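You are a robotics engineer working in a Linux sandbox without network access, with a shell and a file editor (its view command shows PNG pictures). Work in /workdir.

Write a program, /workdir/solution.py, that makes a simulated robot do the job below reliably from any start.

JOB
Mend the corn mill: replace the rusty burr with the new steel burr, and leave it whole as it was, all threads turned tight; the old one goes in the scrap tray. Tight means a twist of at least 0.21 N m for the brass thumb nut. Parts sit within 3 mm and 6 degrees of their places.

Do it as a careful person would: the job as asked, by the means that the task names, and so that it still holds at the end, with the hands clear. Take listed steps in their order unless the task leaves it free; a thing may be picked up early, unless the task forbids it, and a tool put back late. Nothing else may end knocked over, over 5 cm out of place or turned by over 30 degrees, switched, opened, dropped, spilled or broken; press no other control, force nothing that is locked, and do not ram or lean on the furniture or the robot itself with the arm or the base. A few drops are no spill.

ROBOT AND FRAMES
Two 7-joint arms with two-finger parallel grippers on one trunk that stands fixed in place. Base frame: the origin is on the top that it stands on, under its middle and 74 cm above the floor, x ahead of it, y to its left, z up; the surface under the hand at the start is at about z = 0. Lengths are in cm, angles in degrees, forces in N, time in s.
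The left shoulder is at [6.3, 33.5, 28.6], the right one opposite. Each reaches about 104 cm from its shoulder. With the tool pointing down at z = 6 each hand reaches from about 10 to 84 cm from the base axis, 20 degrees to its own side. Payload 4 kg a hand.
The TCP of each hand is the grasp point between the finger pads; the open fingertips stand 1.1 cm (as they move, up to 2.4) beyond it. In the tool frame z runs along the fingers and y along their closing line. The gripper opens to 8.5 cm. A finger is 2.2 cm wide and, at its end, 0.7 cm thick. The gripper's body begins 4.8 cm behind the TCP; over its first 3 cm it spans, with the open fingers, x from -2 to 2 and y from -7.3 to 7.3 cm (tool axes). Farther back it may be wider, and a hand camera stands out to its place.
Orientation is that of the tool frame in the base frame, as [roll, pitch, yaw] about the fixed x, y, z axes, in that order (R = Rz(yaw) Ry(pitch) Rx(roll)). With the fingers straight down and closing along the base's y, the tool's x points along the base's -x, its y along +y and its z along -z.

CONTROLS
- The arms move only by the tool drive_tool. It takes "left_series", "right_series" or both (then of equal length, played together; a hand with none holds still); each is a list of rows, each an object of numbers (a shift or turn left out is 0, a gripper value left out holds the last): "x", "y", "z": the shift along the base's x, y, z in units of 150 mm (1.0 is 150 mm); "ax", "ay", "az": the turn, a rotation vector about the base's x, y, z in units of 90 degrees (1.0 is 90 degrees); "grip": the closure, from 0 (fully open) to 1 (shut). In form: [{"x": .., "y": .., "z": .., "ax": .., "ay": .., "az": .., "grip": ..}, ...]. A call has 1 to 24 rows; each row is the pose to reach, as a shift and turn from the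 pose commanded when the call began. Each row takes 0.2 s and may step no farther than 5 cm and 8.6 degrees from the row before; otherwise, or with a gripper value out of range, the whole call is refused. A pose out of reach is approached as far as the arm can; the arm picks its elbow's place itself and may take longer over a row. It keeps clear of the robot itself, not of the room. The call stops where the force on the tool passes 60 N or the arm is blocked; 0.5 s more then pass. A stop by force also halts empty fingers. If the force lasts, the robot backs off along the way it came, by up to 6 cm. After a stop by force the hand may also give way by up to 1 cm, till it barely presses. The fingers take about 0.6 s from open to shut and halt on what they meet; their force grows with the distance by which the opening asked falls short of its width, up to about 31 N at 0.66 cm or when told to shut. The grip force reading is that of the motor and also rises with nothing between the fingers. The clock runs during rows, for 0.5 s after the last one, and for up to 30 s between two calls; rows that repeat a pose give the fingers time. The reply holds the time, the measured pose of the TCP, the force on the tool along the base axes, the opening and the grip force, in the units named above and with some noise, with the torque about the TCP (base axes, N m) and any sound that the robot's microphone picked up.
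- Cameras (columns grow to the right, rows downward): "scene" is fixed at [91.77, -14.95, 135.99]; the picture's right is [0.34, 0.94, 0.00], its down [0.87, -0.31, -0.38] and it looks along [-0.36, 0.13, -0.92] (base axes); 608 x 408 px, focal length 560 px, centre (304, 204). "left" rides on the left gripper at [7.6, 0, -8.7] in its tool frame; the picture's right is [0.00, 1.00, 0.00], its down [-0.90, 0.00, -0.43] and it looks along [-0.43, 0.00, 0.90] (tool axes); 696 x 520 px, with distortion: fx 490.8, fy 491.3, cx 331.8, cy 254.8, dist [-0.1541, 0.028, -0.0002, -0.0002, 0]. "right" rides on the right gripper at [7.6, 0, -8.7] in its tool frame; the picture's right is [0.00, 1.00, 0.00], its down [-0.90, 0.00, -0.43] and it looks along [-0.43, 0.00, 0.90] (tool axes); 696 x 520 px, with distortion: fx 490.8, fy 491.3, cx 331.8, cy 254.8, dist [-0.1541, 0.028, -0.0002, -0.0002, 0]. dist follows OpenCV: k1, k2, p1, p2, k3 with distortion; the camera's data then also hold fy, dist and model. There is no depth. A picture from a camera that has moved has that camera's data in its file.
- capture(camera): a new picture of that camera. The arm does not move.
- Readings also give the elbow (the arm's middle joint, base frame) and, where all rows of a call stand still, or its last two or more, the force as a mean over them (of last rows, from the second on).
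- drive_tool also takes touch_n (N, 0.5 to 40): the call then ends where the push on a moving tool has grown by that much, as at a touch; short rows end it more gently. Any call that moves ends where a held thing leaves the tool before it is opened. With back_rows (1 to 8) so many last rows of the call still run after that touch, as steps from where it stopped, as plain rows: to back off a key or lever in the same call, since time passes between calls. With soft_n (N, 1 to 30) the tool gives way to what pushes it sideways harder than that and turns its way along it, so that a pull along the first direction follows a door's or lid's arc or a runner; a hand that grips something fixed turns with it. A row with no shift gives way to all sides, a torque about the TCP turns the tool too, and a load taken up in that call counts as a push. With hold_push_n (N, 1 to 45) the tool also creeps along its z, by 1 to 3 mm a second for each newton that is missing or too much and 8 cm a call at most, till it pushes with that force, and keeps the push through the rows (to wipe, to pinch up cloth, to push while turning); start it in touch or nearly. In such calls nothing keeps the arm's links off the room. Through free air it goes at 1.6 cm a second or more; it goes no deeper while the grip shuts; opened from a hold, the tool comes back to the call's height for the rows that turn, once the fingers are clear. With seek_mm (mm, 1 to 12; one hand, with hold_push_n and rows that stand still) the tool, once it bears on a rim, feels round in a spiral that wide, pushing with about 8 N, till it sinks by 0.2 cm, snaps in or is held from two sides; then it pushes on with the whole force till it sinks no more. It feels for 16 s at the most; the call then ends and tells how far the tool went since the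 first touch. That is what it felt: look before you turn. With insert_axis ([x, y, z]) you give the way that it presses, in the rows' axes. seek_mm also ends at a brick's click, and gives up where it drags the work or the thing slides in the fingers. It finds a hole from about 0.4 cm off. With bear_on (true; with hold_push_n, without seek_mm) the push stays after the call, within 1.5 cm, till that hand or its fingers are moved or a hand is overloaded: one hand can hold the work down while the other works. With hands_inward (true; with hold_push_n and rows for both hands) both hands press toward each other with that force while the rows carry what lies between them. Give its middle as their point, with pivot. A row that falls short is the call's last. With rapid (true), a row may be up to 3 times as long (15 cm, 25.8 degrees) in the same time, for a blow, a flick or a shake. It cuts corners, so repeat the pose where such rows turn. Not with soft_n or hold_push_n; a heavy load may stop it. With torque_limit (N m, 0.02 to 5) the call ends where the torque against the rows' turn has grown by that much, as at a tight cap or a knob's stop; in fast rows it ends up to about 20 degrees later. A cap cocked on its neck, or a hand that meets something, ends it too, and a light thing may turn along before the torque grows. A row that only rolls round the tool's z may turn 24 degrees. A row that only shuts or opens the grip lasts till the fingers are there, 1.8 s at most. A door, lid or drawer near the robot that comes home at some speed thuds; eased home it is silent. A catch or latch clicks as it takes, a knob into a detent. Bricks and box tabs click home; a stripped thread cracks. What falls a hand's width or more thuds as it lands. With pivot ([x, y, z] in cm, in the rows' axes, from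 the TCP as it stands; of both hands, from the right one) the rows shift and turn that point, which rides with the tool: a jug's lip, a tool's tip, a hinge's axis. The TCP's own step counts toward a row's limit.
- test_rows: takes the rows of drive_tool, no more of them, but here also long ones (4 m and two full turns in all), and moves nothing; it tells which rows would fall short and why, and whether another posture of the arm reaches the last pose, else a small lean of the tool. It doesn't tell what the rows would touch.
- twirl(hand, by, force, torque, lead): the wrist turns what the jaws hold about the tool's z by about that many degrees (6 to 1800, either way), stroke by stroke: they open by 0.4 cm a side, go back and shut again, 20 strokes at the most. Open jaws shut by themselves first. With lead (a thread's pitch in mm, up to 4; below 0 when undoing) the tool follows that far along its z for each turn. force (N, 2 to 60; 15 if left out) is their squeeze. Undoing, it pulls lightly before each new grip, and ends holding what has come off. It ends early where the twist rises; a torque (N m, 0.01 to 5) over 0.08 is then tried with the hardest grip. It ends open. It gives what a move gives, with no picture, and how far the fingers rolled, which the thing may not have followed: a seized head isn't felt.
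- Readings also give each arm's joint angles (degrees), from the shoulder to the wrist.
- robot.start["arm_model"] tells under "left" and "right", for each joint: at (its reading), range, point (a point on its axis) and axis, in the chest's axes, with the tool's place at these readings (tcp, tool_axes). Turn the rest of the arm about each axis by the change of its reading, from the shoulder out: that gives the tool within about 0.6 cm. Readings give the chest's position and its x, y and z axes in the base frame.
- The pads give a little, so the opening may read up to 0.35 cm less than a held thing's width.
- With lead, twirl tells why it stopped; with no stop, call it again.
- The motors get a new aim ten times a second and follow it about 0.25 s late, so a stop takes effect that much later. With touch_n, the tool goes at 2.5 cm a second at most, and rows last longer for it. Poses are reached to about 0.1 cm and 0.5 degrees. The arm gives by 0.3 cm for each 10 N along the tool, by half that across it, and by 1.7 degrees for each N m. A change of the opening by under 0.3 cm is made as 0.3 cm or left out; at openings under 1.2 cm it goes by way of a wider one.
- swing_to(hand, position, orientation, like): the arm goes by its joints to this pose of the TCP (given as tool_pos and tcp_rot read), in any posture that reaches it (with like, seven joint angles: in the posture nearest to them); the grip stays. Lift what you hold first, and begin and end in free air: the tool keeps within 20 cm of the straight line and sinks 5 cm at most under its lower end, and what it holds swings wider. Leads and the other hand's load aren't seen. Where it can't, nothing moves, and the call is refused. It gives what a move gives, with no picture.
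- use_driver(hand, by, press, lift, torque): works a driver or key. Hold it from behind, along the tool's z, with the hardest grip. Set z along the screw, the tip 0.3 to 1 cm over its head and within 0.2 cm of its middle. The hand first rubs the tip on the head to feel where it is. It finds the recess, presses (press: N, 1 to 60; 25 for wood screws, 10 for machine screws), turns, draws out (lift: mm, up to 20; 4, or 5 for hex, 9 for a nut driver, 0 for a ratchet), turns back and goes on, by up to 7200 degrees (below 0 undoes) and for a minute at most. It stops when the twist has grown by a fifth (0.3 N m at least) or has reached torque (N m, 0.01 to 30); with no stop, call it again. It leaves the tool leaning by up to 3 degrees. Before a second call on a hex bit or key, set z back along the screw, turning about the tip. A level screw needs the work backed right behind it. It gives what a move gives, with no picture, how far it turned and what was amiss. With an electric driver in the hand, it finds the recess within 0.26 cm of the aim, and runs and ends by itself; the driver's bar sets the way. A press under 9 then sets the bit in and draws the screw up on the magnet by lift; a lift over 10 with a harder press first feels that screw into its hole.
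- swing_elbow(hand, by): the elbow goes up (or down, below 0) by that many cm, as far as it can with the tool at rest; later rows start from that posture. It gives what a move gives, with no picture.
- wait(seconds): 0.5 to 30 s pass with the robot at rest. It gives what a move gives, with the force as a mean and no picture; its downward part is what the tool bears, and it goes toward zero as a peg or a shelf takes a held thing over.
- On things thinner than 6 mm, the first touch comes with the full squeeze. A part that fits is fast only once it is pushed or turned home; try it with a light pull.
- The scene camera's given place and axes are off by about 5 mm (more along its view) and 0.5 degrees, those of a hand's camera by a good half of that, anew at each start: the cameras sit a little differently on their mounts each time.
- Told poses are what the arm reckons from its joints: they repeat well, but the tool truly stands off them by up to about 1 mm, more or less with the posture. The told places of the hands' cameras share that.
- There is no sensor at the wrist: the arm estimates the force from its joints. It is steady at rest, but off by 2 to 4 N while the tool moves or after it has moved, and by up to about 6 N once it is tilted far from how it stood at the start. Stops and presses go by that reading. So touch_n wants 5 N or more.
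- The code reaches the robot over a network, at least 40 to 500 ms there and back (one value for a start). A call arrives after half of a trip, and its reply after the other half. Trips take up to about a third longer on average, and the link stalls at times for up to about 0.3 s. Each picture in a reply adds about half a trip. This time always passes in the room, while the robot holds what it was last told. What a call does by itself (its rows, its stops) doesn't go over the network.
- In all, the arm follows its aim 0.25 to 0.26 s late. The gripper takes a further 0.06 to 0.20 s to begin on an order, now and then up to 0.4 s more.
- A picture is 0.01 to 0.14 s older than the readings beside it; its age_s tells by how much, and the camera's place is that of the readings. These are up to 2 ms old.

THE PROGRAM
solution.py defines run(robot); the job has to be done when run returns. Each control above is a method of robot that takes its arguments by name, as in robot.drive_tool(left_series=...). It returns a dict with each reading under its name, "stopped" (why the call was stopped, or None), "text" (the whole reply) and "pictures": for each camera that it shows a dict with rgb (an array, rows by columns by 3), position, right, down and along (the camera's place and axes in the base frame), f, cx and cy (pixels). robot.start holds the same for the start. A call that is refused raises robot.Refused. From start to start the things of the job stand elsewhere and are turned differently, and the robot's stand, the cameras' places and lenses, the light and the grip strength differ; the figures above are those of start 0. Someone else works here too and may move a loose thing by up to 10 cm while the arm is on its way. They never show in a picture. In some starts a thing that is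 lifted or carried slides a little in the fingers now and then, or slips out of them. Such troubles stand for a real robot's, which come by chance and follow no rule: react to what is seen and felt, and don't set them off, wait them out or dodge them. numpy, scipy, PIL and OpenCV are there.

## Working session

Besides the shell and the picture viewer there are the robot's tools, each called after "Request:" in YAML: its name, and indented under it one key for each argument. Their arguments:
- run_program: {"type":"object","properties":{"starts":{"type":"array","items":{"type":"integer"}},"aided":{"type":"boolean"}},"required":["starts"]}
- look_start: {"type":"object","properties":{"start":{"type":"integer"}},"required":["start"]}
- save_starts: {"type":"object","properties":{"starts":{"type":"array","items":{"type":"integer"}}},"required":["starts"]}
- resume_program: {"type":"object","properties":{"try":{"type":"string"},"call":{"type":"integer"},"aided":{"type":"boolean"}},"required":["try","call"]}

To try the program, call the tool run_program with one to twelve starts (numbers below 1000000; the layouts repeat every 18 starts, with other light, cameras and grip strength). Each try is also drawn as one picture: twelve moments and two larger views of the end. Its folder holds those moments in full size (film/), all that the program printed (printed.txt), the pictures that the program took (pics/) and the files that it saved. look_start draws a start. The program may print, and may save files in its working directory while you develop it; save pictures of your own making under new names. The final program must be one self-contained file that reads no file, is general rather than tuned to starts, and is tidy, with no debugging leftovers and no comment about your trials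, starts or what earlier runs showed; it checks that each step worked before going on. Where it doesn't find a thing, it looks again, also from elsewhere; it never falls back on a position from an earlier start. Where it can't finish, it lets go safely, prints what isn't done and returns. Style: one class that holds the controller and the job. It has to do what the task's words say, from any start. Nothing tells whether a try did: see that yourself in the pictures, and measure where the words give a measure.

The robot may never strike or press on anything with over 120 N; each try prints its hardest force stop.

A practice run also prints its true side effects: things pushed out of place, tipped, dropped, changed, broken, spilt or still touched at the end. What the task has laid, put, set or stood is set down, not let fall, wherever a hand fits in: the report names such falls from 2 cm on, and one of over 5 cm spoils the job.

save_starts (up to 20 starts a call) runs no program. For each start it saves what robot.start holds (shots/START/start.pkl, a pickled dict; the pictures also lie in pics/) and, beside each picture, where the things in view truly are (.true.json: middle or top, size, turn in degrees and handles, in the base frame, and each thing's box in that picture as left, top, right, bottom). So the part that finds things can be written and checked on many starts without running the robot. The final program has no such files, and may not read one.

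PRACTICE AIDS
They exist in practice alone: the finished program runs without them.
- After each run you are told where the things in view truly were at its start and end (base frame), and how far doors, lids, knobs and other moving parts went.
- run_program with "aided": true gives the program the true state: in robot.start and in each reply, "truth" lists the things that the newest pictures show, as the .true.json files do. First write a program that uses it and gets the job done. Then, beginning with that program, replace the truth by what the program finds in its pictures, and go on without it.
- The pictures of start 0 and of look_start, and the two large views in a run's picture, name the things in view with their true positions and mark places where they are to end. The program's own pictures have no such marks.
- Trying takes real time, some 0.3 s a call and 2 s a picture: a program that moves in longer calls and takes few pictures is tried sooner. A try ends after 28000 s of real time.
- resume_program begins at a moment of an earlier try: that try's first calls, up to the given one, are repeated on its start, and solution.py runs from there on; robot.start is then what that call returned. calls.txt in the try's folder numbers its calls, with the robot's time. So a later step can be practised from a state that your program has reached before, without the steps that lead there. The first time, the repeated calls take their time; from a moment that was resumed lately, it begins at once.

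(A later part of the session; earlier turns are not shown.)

Request:
run_program:
  starts: [48,49,50,51,52,53,54,55,56,57,58,59]
  aided: true

```text
start 48: the program ran to its end; ended at 303 s after 164 calls; force stops 0; side effects: cm crank is still touched; picture: runs/013_start48/film.png
truly, at the start (base frame, cm): steel burr middle [57.8, -24.3, 1.1], turned 36.0 degrees; mill hopper middle [43.0, -27.0, 10.0], turned 0.0 degrees; mill crank middle [47.9, -27.0, 16.7], turned 0.0 degrees; brass thumb nut middle [43.0, -27.0, 16.5], turned 0.0 degrees; rusty burr middle [43.0, -27.0, 7.3], turned 0.0 degrees; scrap top [72.1, -31.9, 0.4], turned -21.0 degrees; leaflet middle [44.4, 8.6, 13.3], turned -19.0 degrees
truly, at the end (base frame, cm): steel burr middle [57.8, -24.3, 1.1], turned 36.0 degrees; mill hopper middle [43.0, -27.0, 10.0], turned 0.0 degrees; mill crank middle [50.5, -22.1, 50.6], turned -79.0 degrees; brass thumb nut middle [63.9, -30.6, 0.9], turned 43.0 degrees; rusty burr middle [43.0, -27.0, 7.3], turned 0.0 degrees; scrap top [72.1, -31.9, 0.4], turned -21.0 degrees
t140 Trouble: dropped nut
t155 Trouble: the nut has moved
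t164 Trouble: the nut has moved
t170 Trouble: the nut has moved
t179 Trouble: the nut has moved
t184 Trouble: the nut has moved
t193 Trouble: the nut has moved
t199 Trouble: the nut has moved
t203 RESULT nut False  68s [([63.9, -30.6, 0.9], 180)]
t227 Trouble: dropped crank
t265 Trouble: the arm finds no way there
t267 Trouble: the arm finds no way there
t270 Trouble: the arm finds no way there
t272 Trouble: the arm finds no way there
t275 Trouble: the arm finds no way there
t278 Trouble: the arm finds no way there
t280 Trouble: the arm finds no way there
t281 RESULT crank False  77s [([41.7, -14.2, 1.7], 78)]
t283 Trouble: the arm finds no way there
t285 Trouble: the arm finds no way there
t288 Trouble: the arm finds no way there
t290 Trouble: the arm finds no way there
t293 Trouble: the arm finds no way there
t296 Trouble: the arm finds no way there
t298 Trouble: the arm finds no way there
t301 Trouble: the arm finds no way there
t303 end

start 49: the program ran to its end; ended at 1482 s after 2869 calls; force stops 0; side effects: cm nut on the floor; cm hopper is still touched; cm hopper was dropped, not set down; cm nut was dropped, not set down; cm crank was dropped, not set down; picture: runs/013_start49/film.png
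truly, at the start (base frame, cm): steel burr middle [21.0, -2.7, 1.1], turned 166.0 degrees; mill hopper middle [17.0, -17.0, 10.0], turned 90.0 degrees; mill crank middle [17.0, -12.1, 16.7], turned 90.0 degrees; brass thumb nut middle [17.0, -17.0, 16.5], turned 90.0 degrees; rusty burr middle [17.0, -17.0, 7.3], turned 90.0 degrees; scrap top [16.3, 15.7, 0.4], turned 77.0 degrees
truly, at the end (base frame, cm): steel burr middle [21.0, -2.7, 1.1], turned 166.0 degrees; mill hopper middle [5.2, -23.7, 6.2], turned -43.0 degrees; mill crank middle [28.0, -4.8, 2.7], turned 90.0 degrees; brass thumb nut middle [110.7, -42.8, -73.1], turned -112.0 degrees; rusty burr middle [17.0, -17.0, 7.3], turned 90.0 degrees; scrap top [16.3, 15.7, 0.4], turned 77.0 degrees; scrap tray middle [16.3, 15.7, 1.3], turned 77.0 degrees; leaflet middle [-17.0, -30.6, 13.3], turned 104.0 degrees
short
t926 Trouble: the arm fell short
t933 Trouble: the arm fell short
t938 Trouble: the arm fell short
t944 Trouble: the arm fell short
t948 Trouble: the hopper is nowhere to be seen
t955 Trouble: the arm fell short
t961 Trouble: the arm fell short
t980 Trouble: it found no way there; nothing moved
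t995 Trouble: the arm fell short
t1002 Trouble: the arm fell short
t1008 Trouble: the arm fell short
t1021 Trouble: the arm fell short
t1038 Trouble: the arm fell short
t1045 Trouble: the arm fell short
t1052 Trouble: the arm fell short
t1058 Trouble: the arm fell short
t1063 Trouble: the arm fell short
t1078 Trouble: the arm fell short
t1084 Trouble: the arm fell short
t1089 Trouble: the arm fell short
t1095 Trouble: the arm fell short
t1098 Trouble: the hopper is nowhere to be seen
t1106 Trouble: the arm fell short
t1112 Trouble: the arm fell short
t1124 Trouble: the arm fell short
t1130 Trouble: the arm fell short
t1144 Trouble: the arm fell short
t1151 Trouble: the arm fell short
t1158 Trouble: the arm fell short
t1164 Trouble: the arm fell short
t1179 Trouble: the arm fell short
t1185 Trouble: the arm fell short
t1205 Trouble: the arm fell short
t1211 Trouble: the arm fell short
t1216 Trouble: the arm fell short
t1222 Trouble: the arm fell short
t1226 Trouble: the hopper is nowhere to be seen
t1233 Trouble: the arm fell short
t1239 Trouble: the arm fell short
t1251 Trouble: the arm fell short
t1258 Trouble: the arm fell short
t1271 Trouble: the arm fell short
t1278 Trouble: the arm fell short
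t1284 Trouble: the arm fell short
t1291 Trouble: the arm fell short
t1318 Trouble: the arm fell short
t1324 Trouble: the arm fell short
t1329 Trouble: the arm fell short
t1335 Trouble: the arm fell short
t1338 Trouble: the hopper is nowhere to be seen
t1346 Trouble: the arm fell short
t1352 Trouble: the arm fell short
t1364 Trouble: the arm fell short
t1370 Trouble: the arm fell short
t1385 Trouble: the arm fell short
t1391 Trouble: the arm fell short
t1398 Trouble: the arm fell short
t1405 Trouble: the arm fell short
t1420 Trouble: the arm fell short
t1426 Trouble: the arm fell short
t1433 Trouble: the arm fell short
t1440 Trouble: the arm fell short
t1457 Trouble: the arm fell short
t1463 Trouble: the arm fell short
t1468 Trouble: the arm fell short
t1474 Trouble: the arm fell short
t1477 Trouble: the hopper is nowhere to be seen
t1480 Trouble: the arm fell short
t1480 RESULT hopper False  953s [([5.2, -23.7, 6.2], 117)]
t1481 Trouble: the arm fell short
t1481 end

start 50: the program ran to its end; ended at 402 s after 281 calls; force stops 0; side effects: cm hopper was dropped, not set down; cm crank was dropped, not set down; cm burr was dropped, not set down; cm nut was dropped, not set down; cm burr old was dropped, not set down; picture: runs/013_start50/film.png
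truly, at the start (base frame, cm): steel burr middle [53.5, -34.3, 1.1], turned -46.0 degrees; mill hopper middle [43.0, -27.0, 10.0], turned 0.0 degrees; mill crank middle [47.9, -27.0, 16.7], turned 0.0 degrees; brass thumb nut middle [43.0, -27.0, 16.5], turned 0.0 degrees; rusty burr middle [43.0, -27.0, 7.3], turned 0.0 degrees; scrap top [68.0, -16.9, 0.4], turned 137.0 degrees; leaflet middle [44.4, 15.5, 13.3], turned 10.0 degrees
truly, at the end (base frame, cm): steel burr middle [43.0, -27.0, 7.3], turned -60.0 degrees; mill hopper middle [36.0, -10.1, 3.8], turned -60.0 degrees; mill crank middle [51.4, -9.2, 2.7], turned 92.0 degrees; brass thumb nut middle [60.7, -27.9, 0.9], turned 170.0 degrees; rusty burr middle [68.3, -16.6, 1.5], turned 11.0 degrees; scrap top [68.5, -16.6, 0.4], turned 135.0 degrees; scrap tray middle [68.5, -16.6, 1.3], turned 135.0 degrees; leaflet middle [44.4, 15.5, 13.3], turned 10.0 degrees
t126 Trouble: dropped nut
t134 RESULT nut True  13s [([60.7, -27.9, 0.9], 0)]
t156 Trouble: dropped crank
t232 RESULT crank True  99s [([51.4, -9.2, 2.7], 0)]
t249 Trouble: dropped hopper
t306 RESULT hopper True  74s [([36.0, -10.1, 3.8], 0)]
t321 Trouble: dropped rusty burr
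t351 RESULT rusty burr True  45s [([68.3, -16.6, 1.5], 0)]
t364 Trouble: dropped steel burr
t402 RESULT steel burr True  51s [([43.0, -27.0, 7.3], 0)]
t402 end

start 51: the program ran to its end; ended at 137 s after 71 calls; force stops 0; side effects: cm nut is still touched; picture: runs/013_start51/film.png
truly, at the start (base frame, cm): steel burr middle [58.4, -11.1, 1.1], turned 154.0 degrees; mill hopper middle [53.0, -27.0, 10.0], turned 0.0 degrees; mill crank middle [57.9, -27.0, 16.7], turned 0.0 degrees; brass thumb nut middle [53.0, -27.0, 16.5], turned 0.0 degrees; rusty burr middle [53.0, -27.0, 7.3], turned 0.0 degrees; scrap top [78.3, -21.5, 0.4], turned -19.0 degrees; leaflet middle [61.4, 10.9, 13.3], turned 7.0 degrees
truly, at the end (base frame, cm): steel burr middle [58.4, -11.1, 1.1], turned 154.0 degrees; mill hopper middle [53.0, -27.0, 10.0], turned 0.0 degrees; mill crank middle [58.0, -26.9, 16.4], turned 2.0 degrees; brass thumb nut middle [53.0, -27.0, 19.8], turned -126.0 degrees; rusty burr middle [53.0, -27.0, 7.3], turned 0.0 degrees; scrap top [78.3, -21.5, 0.4], turned -19.0 degrees; scrap tray middle [78.3, -21.5, 1.3], turned -19.0 degrees; leaflet middle [61.4, 10.9, 13.3], turned 7.0 degrees
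t29 Trouble: there is no room for the hopper
t32 Trouble: there is no room for the hopper
t32 Trouble: there is no room for the hopper
t32 Trouble: there is no room for the hopper
t32 Trouble: there is no room for the hopper
t32 Trouble: there is no room for the hopper
t32 Trouble: there is no room for the hopper
t32 Trouble: there is no room for the hopper
t123 Trouble: there is no room for the nut
t124 Trouble: there is no room for the nut
t125 Trouble: there is no room for the nut
t126 Trouble: there is no room for the nut
t126 Trouble: there is no room for the nut
t127 Trouble: there is no room for the nut
t128 Trouble: there is no room for the nut
t129 Trouble: there is no room for the nut
t130 RESULT nut False not dropped 7s [([53.0, -27.0, 16.5], 0)]
t130 Trouble: there is no room for the nut
t130 Trouble: there is no room for the nut
t131 Trouble: there is no room for the nut
t132 Trouble: there is no room for the nut
t133 Trouble: there is no room for the nut
t134 Trouble: there is no room for the nut
t134 Trouble: there is no room for the nut
t135 Trouble: there is no room for the nut
t137 end

start 52: the program ran to its end; ended at 1012 s after 827 calls; force stops 0; side effects: cm hopper on the floor; cm crank was dropped, not set down; cm hopper was dropped, not set down; cm nut was dropped, not set down; cm burr was dropped, not set down; cm burr old was dropped, not set down; picture: runs/013_start52/film.png
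truly, at the start (base frame, cm): steel burr middle [24.5, 6.1, 1.1], turned 136.0 degrees; mill hopper middle [17.0, -7.0, 10.0], turned 90.0 degrees; mill crank middle [17.0, -2.1, 16.7], turned 90.0 degrees; brass thumb nut middle [17.0, -7.0, 16.5], turned 90.0 degrees; rusty burr middle [17.0, -7.0, 7.3], turned 90.0 degrees; scrap top [13.1, 18.6, 0.4], turned 91.0 degrees; scrap tray middle [13.1, 18.6, 1.3], turned 91.0 degrees
truly, at the end (base frame, cm): steel burr middle [26.6, 3.3, 2.8], turned -144.0 degrees; mill crank middle [-7.1, -15.9, 1.4], turned 61.0 degrees; brass thumb nut middle [30.1, -11.8, 0.9], turned -107.0 degrees; rusty burr middle [13.1, 19.3, 1.5], turned 50.0 degrees; scrap top [13.1, 19.3, 0.4], turned 93.0 degrees; scrap tray middle [13.1, 19.3, 1.3], turned 93.0 degrees
t127 Trouble: dropped nut
t161 RESULT nut True  40s [([30.1, -11.8, 0.9], 0)]
t178 Trouble: dropped crank
t194 Trouble: the crank has moved
t206 Trouble: the arm finds no way there
t207 Trouble: the arm finds no way there
t208 Trouble: the arm finds no way there
t209 Trouble: the arm finds no way there
t210 Trouble: the arm finds no way there
t211 Trouble: the arm finds no way there
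t211 RESULT crank False  50s [([-7.1, -15.9, 1.4], 90)]
t227 Trouble: dropped hopper
t280 Trouble: the arm finds no way there
t302 Trouble: the hopper is nowhere to be seen
t364 Trouble: the arm finds no way there
t385 Trouble: the hopper is nowhere to be seen
t414 Trouble: the arm finds no way there
t459 Trouble: the arm finds no way there
t480 Trouble: the hopper is nowhere to be seen
t538 Trouble: the arm finds no way there
t576 Trouble: the hopper is nowhere to be seen
t600 Trouble: the arm finds no way there
t633 Trouble: the arm finds no way there
t654 Trouble: the hopper is nowhere to be seen
t732 Trouble: the hopper is nowhere to be seen
t756 Trouble: the arm finds no way there
t787 Trouble: the arm finds no way there
t809 Trouble: the hopper is nowhere to be seen
t809 RESULT hopper False  598s []
t829 Trouble: dropped rusty burr
t896 RESULT rusty burr True  87s [([13.1, 19.3, 1.5], 0)]
t918 Trouble: dropped steel burr
t930 Trouble: the steel burr is not where it was
t942 Trouble: the steel burr is not where it was
t958 Trouble: the steel burr has moved
t963 Trouble: the steel burr has moved
t971 Trouble: the steel burr is not where it was
t985 Trouble: the steel burr is not where it was
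t1007 Trouble: the steel burr is not where it was
t1011 RESULT steel burr False  115s [([26.6, 3.3, 2.8], 90)]
t1012 end

start 53: the program ran to its end; ended at 755 s after 510 calls; force stops 0; side effects: cm hopper on the floor; cm burr was dropped, not set down; cm burr old was dropped, not set down; cm crank was dropped, not set down; cm hopper was dropped, not set down; cm nut was dropped, not set down; picture: runs/013_start53/film.png
truly, at the start (base frame, cm): steel burr middle [67.4, -26.1, 1.1], turned -135.0 degrees; mill hopper middle [53.0, -27.0, 10.0], turned 0.0 degrees; mill crank middle [57.9, -27.0, 16.7], turned 0.0 degrees; brass thumb nut middle [53.0, -27.0, 16.5], turned 0.0 degrees; rusty burr middle [53.0, -27.0, 7.3], turned 0.0 degrees; scrap top [82.4, -17.3, 0.4], turned -20.0 degrees; leaflet middle [43.8, 6.8, 13.3], turned 7.0 degrees
truly, at the end (base frame, cm): steel burr middle [53.0, -27.0, 7.3], turned -60.0 degrees; mill hopper middle [36.4, -79.0, -69.0], turned 46.0 degrees; mill crank middle [59.4, -5.4, 2.7], turned 158.0 degrees; brass thumb nut middle [41.4, -15.7, 0.9], turned -142.0 degrees; rusty burr middle [82.4, -17.2, 1.5], turned 30.0 degrees; scrap top [82.5, -17.3, 0.4], turned -20.0 degrees; scrap tray middle [82.5, -17.3, 1.3], turned -20.0 degrees; leaflet middle [43.8, 6.9, 13.3], turned 7.0 degrees
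t129 Trouble: dropped nut
t138 RESULT nut True  12s [([41.4, -15.7, 0.9], 0)]
t159 Trouble: dropped crank
t174 Trouble: the arm finds no way there
t175 Trouble: the arm finds no way there
t176 Trouble: the arm finds no way there
t177 Trouble: the arm finds no way there
t178 Trouble: the arm finds no way there
t179 Trouble: the arm finds no way there
t179 Trouble: the arm finds no way there
t179 RESULT crank False  42s [([59.4, -5.4, 2.7], 0)]
t194 Trouble: dropped hopper
t235 Trouble: the hopper is nowhere to be seen
t270 Trouble: the arm finds no way there
t302 Trouble: the hopper is nowhere to be seen
t335 Trouble: the arm finds no way there
t367 Trouble: the hopper is nowhere to be seen
t410 Trouble: the hopper is nowhere to be seen
t453 Trouble: the arm finds no way there
t481 Trouble: the hopper is nowhere to be seen
t519 Trouble: the arm finds no way there
t547 Trouble: the hopper is nowhere to be seen
t583 Trouble: the arm finds no way there
t612 Trouble: the hopper is nowhere to be seen
t612 RESULT hopper False  433s [([36.4, -79.0, -69.0], 67)]
t630 Trouble: dropped rusty burr
t668 RESULT rusty burr True  56s [([82.4, -17.2, 1.5], 0)]
t673 Trouble: the steel burr has moved
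t690 Trouble: dropped steel burr
t755 RESULT steel burr True  87s [([53.0, -27.0, 7.3], 0)]
t755 end

start 54: the program ran to its end; ended at 1032 s after 574 calls; force stops 0; side effects: cm hopper on the floor; cm crank on the floor; cm hopper was dropped, not set down; cm burr old was dropped, not set down; cm nut was dropped, not set down; cm burr was dropped, not set down; picture: runs/013_start54/film.png
truly, at the start (base frame, cm): steel burr middle [43.7, 14.8, 1.1], turned 132.0 degrees; mill hopper middle [42.4, -2.8, 10.0], turned 45.0 degrees; mill crank middle [45.9, 0.7, 16.7], turned 45.0 degrees; brass thumb nut middle [42.4, -2.8, 16.5], turned 45.0 degrees; rusty burr middle [42.4, -2.8, 7.3], turned 45.0 degrees; scrap top [62.1, 19.4, 0.4], turned 50.0 degrees; leaflet middle [21.2, 18.6, 13.3], turned 36.0 degrees
truly, at the end (base frame, cm): steel burr middle [42.4, -2.8, 7.3], turned 165.0 degrees; mill hopper middle [214.6, -201.7, -69.0], turned -161.0 degrees; mill crank middle [213.8, -234.0, -71.3], turned -175.0 degrees; brass thumb nut middle [32.0, 6.3, 0.9], turned -122.0 degrees; rusty burr middle [62.2, 19.5, 1.5], turned 30.0 degrees; scrap top [62.1, 19.3, 0.4], turned 49.0 degrees; leaflet middle [21.2, 18.6, 13.3], turned 36.0 degrees; scrap tray middle [62.1, 19.3, 1.3], turned 49.0 degrees
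t137 Trouble: dropped nut
t177 Trouble: the arm fell short
t178 Trouble: stopped in row 2 (right hand): the arm was blocked (hand on something outside); the commanded pose is now the measured one
t206 Trouble: the arm fell short
t208 Trouble: the arm fell short
t210 Trouble: the arm fell short
t211 Trouble: the arm fell short
t213 Trouble: the arm fell short
t214 Trouble: the arm fell short
t216 Trouble: the arm fell short
t218 Trouble: the arm fell short
t225 Trouble: the arm fell short
t227 Trouble: stopped in row 2 (right hand): the arm was blocked (hand on something outside); the commanded pose is now the measured one
t237 RESULT nut True  104s [([32.0, 6.3, 0.9], 0)]
t246 Trouble: the crank is not where it was
t279 Trouble: the crank is nowhere to be seen
t310 Trouble: the fingers met something at the crank
t324 Trouble: the fingers met something at the crank
t336 Trouble: the fingers met something at the crank
t349 Trouble: the fingers met something at the crank
t362 Trouble: the fingers met something at the crank
t374 Trouble: the fingers met something at the crank
t375 RESULT crank False not dropped 138s [([64.9, 11.0, 1.7], 78)]
t393 Trouble: dropped hopper
t424 Trouble: the arm finds no way there
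t485 Trouble: the hopper is nowhere to be seen
t516 Trouble: the arm finds no way there
t573 Trouble: the hopper is nowhere to be seen
t596 Trouble: the arm finds no way there
t650 Trouble: the hopper is nowhere to be seen
t671 Trouble: the arm finds no way there
t710 Trouble: the hopper is nowhere to be seen
t732 Trouble: the arm finds no way there
t776 Trouble: the hopper is nowhere to be seen
t801 Trouble: the arm finds no way there
t837 Trouble: the hopper is nowhere to be seen
t859 Trouble: the arm finds no way there
t904 Trouble: the hopper is nowhere to be seen
t904 RESULT hopper False  527s [([214.6, -201.7, -69.0], 67)]
t926 Trouble: dropped rusty burr
t962 RESULT rusty burr True  59s [([62.2, 19.5, 1.5], 0)]
t967 Trouble: the steel burr is not where it was
t990 Trouble: dropped steel burr
t1031 RESULT steel burr True  69s [([42.4, -2.8, 7.3], 0)]
t1031 end

start 55: the program ran to its end; ended at 368 s after 266 calls; force stops 0; side effects: cm crank was dropped, not set down; cm burr old was dropped, not set down; cm nut was dropped, not set down; cm burr was dropped, not set down; cm hopper was dropped, not set down; picture: runs/013_start55/film.png
truly, at the start (base frame, cm): steel burr middle [50.7, -37.2, 1.1], turned 46.0 degrees; mill hopper middle [43.0, -27.0, 10.0], turned 0.0 degrees; mill crank middle [47.9, -27.0, 16.7], turned 0.0 degrees; brass thumb nut middle [43.0, -27.0, 16.5], turned 0.0 degrees; rusty burr middle [43.0, -27.0, 7.3], turned 0.0 degrees; scrap top [69.5, -23.3, 0.4], turned -31.0 degrees; leaflet middle [46.1, 15.1, 13.3], turned 12.0 degrees
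truly, at the end (base frame, cm): steel burr middle [43.0, -27.1, 7.3], turned 0.0 degrees; mill hopper middle [35.3, -10.3, 3.8], turned 4.0 degrees; mill crank middle [52.3, -14.4, 2.7], turned -30.0 degrees; brass thumb nut middle [60.0, -32.0, 0.9], turned 131.0 degrees; rusty burr middle [69.5, -23.1, 1.5], turned 0.0 degrees; scrap top [69.5, -23.3, 0.4], turned -31.0 degrees; scrap tray middle [69.5, -23.3, 1.3], turned -31.0 degrees; leaflet middle [46.1, 15.1, 13.3], turned 12.0 degrees
t126 Trouble: dropped nut
t162 RESULT nut True  42s [([60.0, -32.0, 0.9], 0)]
t180 Trouble: dropped crank
t214 RESULT crank True  52s [([52.3, -14.4, 2.7], 0)]
t229 Trouble: dropped hopper
t237 RESULT hopper True  23s [([35.3, -10.3, 3.8], 0)]
t255 Trouble: dropped rusty burr
t285 RESULT rusty burr True  48s [([69.5, -23.1, 1.5], 0)]
t299 Trouble: dropped steel burr
t368 RESULT steel burr True  83s [([43.0, -27.1, 7.3], 0)]
t368 end

start 56: the program ran to its end; ended at 637 s after 347 calls; force stops 0; side effects: cm crank was dropped, not set down; cm burr was dropped, not set down; cm burr old was dropped, not set down; cm nut was dropped, not set down; cm hopper was dropped, not set down; picture: runs/013_start56/film.png
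truly, at the start (base frame, cm): steel burr middle [40.7, 13.4, 1.1], turned -77.0 degrees; mill hopper middle [49.5, 4.2, 10.0], turned 45.0 degrees; mill crank middle [53.0, 7.7, 16.7], turned 45.0 degrees; brass thumb nut middle [49.5, 4.2, 16.5], turned 45.0 degrees; rusty burr middle [49.5, 4.2, 7.3], turned 45.0 degrees; scrap top [68.2, 19.8, 0.4], turned 69.0 degrees; leaflet middle [21.5, 17.8, 13.3], turned 41.0 degrees
truly, at the end (base frame, cm): steel burr middle [49.5, 4.2, 7.3], turned -76.0 degrees; mill hopper middle [32.6, -4.7, 3.8], turned 45.0 degrees; mill crank middle [53.2, -8.4, 2.7], turned -144.0 degrees; brass thumb nut middle [32.1, 3.9, 0.9], turned -53.0 degrees; rusty burr middle [68.4, 19.8, 1.5], turned 140.0 degrees; scrap top [68.2, 19.8, 0.4], turned 69.0 degrees; scrap tray middle [68.2, 19.8, 1.3], turned 69.0 degrees; leaflet middle [21.5, 17.8, 13.3], turned 41.0 degrees
t157 Trouble: dropped nut
t198 RESULT nut True  47s [([34.5, 7.1, 0.9], 0)]
t227 Trouble: dropped crank
t250 Trouble: the crank has moved
t257 Trouble: the crank has moved
t270 Trouble: the crank has moved
t276 Trouble: the crank has moved
t288 Trouble: the crank has moved
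t296 Trouble: the crank has moved
t309 Trouble: the crank has moved
t314 RESULT crank False  116s [([53.2, -8.4, 2.7], 0)]
t337 Trouble: dropped hopper
t380 RESULT hopper True  65s [([32.6, -4.7, 3.8], 0)]
t403 Trouble: dropped rusty burr
t476 Trouble: the arm fell short
t477 Trouble: the arm fell short
t481 Trouble: the arm fell short
t482 Trouble: the arm fell short
t486 Trouble: the arm fell short
t488 Trouble: the arm fell short
t492 Trouble: the arm fell short
t493 Trouble: the arm fell short
t497 Trouble: the arm fell short
t499 Trouble: the arm fell short
t503 Trouble: the arm fell short
t504 Trouble: the arm fell short
t518 RESULT rusty burr True  138s [([68.4, 19.8, 1.5], 0)]
t538 Trouble: dropped steel burr
t553 Trouble: the steel burr has moved
t570 Trouble: the steel burr has moved
t586 Trouble: the steel burr has moved
t595 Trouble: the steel burr has moved
t636 RESULT steel burr True  117s [([49.5, 4.2, 7.3], 180)]
t636 end

start 57: the program ran to its end; ended at 959 s after 533 calls; force stops 0; side effects: cm nut was dropped, not set down; cm burr was dropped, not set down; cm burr old was dropped, not set down; cm hopper was dropped, not set down; cm crank was dropped, not set down; picture: runs/013_start57/film.png
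truly, at the start (base frame, cm): steel burr middle [55.3, 2.9, 1.1], turned -92.0 degrees; mill hopper middle [42.4, -2.8, 10.0], turned 45.0 degrees; mill crank middle [45.9, 0.7, 16.7], turned 45.0 degrees; brass thumb nut middle [42.4, -2.8, 16.5], turned 45.0 degrees; rusty burr middle [42.4, -2.8, 7.3], turned 45.0 degrees; scrap top [67.4, 15.9, 0.4], turned 83.0 degrees; leaflet middle [25.2, 15.7, 13.3], turned 50.0 degrees
truly, at the end (base frame, cm): steel burr middle [42.4, -2.8, 7.3], turned -15.0 degrees; mill hopper middle [33.5, -17.7, 3.8], turned 30.0 degrees; mill crank middle [59.6, 5.0, 1.7], turned 136.0 degrees; brass thumb nut middle [27.2, -5.9, 0.9], turned 29.0 degrees; rusty burr middle [67.5, 15.8, 1.5], turned -160.0 degrees; scrap top [67.4, 15.9, 0.4], turned 83.0 degrees; leaflet middle [25.2, 15.7, 13.3], turned 50.0 degrees; scrap tray middle [67.4, 15.9, 1.3], turned 83.0 degrees
t139 Trouble: dropped nut
t187 RESULT nut True  52s [([27.2, -5.9, 0.9], 0)]
t215 Trouble: dropped crank
t288 Trouble: the crank is nowhere to be seen
t361 Trouble: the crank is nowhere to be seen
t439 Trouble: the crank is nowhere to be seen
t515 Trouble: the crank is nowhere to be seen
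t579 Trouble: the crank is not where it was
t662 Trouble: the crank is nowhere to be seen
t733 Trouble: the crank is nowhere to be seen
t733 RESULT crank False  546s [([54.2, 6.5, 2.9], 90)]
t754 Trouble: dropped hopper
t790 RESULT hopper True  57s [([33.5, -17.7, 3.8], 0)]
t809 Trouble: dropped rusty burr
t879 RESULT rusty burr True  89s [([67.5, 15.8, 1.5], 0)]
t888 Trouble: the fingers met something at the steel burr
t897 Trouble: the fingers met something at the steel burr
t915 Trouble: dropped steel burr
t958 RESULT steel burr True  79s [([42.4, -2.8, 7.3], 0)]
t958 end

start 58: the program ran to its end; ended at 265 s after 165 calls; force stops 0; side effects: cm crank is still touched; picture: runs/013_start58/film.png
truly, at the start (base frame, cm): steel burr middle [62.4, -12.4, 1.1], turned -3.0 degrees; mill hopper middle [53.0, -27.0, 10.0], turned 0.0 degrees; mill crank middle [57.9, -27.0, 16.7], turned 0.0 degrees; brass thumb nut middle [53.0, -27.0, 16.5], turned 0.0 degrees; rusty burr middle [53.0, -27.0, 7.3], turned 0.0 degrees; scrap top [77.7, -30.2, 0.4], turned 0.0 degrees; leaflet middle [54.1, 15.4, 13.3], turned 12.0 degrees
truly, at the end (base frame, cm): steel burr middle [62.5, -12.5, 1.1], turned -3.0 degrees; mill hopper middle [53.0, -27.0, 10.0], turned 0.0 degrees; mill crank middle [60.2, -22.2, 50.6], turned -82.0 degrees; brass thumb nut middle [68.0, -20.0, 0.9], turned 177.0 degrees; rusty burr middle [53.0, -27.0, 7.3], turned 0.0 degrees; scrap top [77.7, -30.2, 0.4], turned 0.0 degrees
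t127 Trouble: dropped nut
t162 RESULT nut True  39s [([68.0, -20.0, 0.9], 0)]
t181 Trouble: dropped crank
t207 Trouble: the crank has slipped out of the fingers
t233 Trouble: the arm fell short
t234 Trouble: the arm fell short
t239 Trouble: the arm finds no way there
t241 Trouble: the arm finds no way there
t243 Trouble: the arm finds no way there
t245 Trouble: the arm finds no way there
t247 Trouble: the arm finds no way there
t248 RESULT crank False  86s [([56.4, -1.5, 1.7], 78)]
t249 Trouble: the arm finds no way there
t251 Trouble: the arm finds no way there
t253 Trouble: the arm finds no way there
t255 Trouble: the arm finds no way there
t257 Trouble: the arm finds no way there
t259 Trouble: the arm finds no way there
t261 Trouble: the arm finds no way there
t263 Trouble: the arm finds no way there
t265 end

start 59: the program ran to its end; ended at 251 s after 150 calls; force stops 0; side effects: cm crank is still touched; picture: runs/013_start59/film.png
truly, at the start (base frame, cm): steel burr middle [53.5, -35.9, 1.1], turned -42.0 degrees; mill hopper middle [43.0, -27.0, 10.0], turned 0.0 degrees; mill crank middle [47.9, -27.0, 16.7], turned 0.0 degrees; brass thumb nut middle [43.0, -27.0, 16.5], turned 0.0 degrees; rusty burr middle [43.0, -27.0, 7.3], turned 0.0 degrees; scrap top [72.1, -18.8, 0.4], turned -19.0 degrees; leaflet middle [53.5, 5.4, 13.3], turned -12.0 degrees
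truly, at the end (base frame, cm): steel burr middle [53.5, -35.9, 1.1], turned -42.0 degrees; mill hopper middle [43.0, -27.0, 10.0], turned 0.0 degrees; mill crank middle [50.9, -22.1, 49.8], turned -79.0 degrees; brass thumb nut middle [62.1, -28.2, 0.9], turned 156.0 degrees; rusty burr middle [43.0, -27.0, 7.3], turned 0.0 degrees; scrap top [72.1, -18.8, 0.4], turned -19.0 degrees
t132 Trouble: dropped nut
t166 RESULT nut True  39s [([62.1, -28.2, 0.9], 0)]
t183 Trouble: dropped crank
t216 Trouble: the arm finds no way there
t218 Trouble: the arm finds no way there
t220 Trouble: the arm finds no way there
t223 Trouble: the arm finds no way there
t225 Trouble: the arm finds no way there
t227 Trouble: the arm finds no way there
t230 Trouble: the arm finds no way there
t231 RESULT crank False  65s [([42.2, -13.1, 1.7], 78)]
t232 Trouble: the arm finds no way there
t235 Trouble: the arm finds no way there
t237 Trouble: the arm finds no way there
t239 Trouble: the arm finds no way there
t242 Trouble: the arm finds no way there
t244 Trouble: the arm finds no way there
t246 Trouble: the arm finds no way there
t248 Trouble: the arm finds no way there
t250 end
```

```bash
cd /workdir; ls; wc -l src/*.py
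```

```text
dev
pics
runs
shots
solution.py
src
src_011
start0
view
  444 src/a_vision.py
  913 src/b_job.py
 1357 total
```

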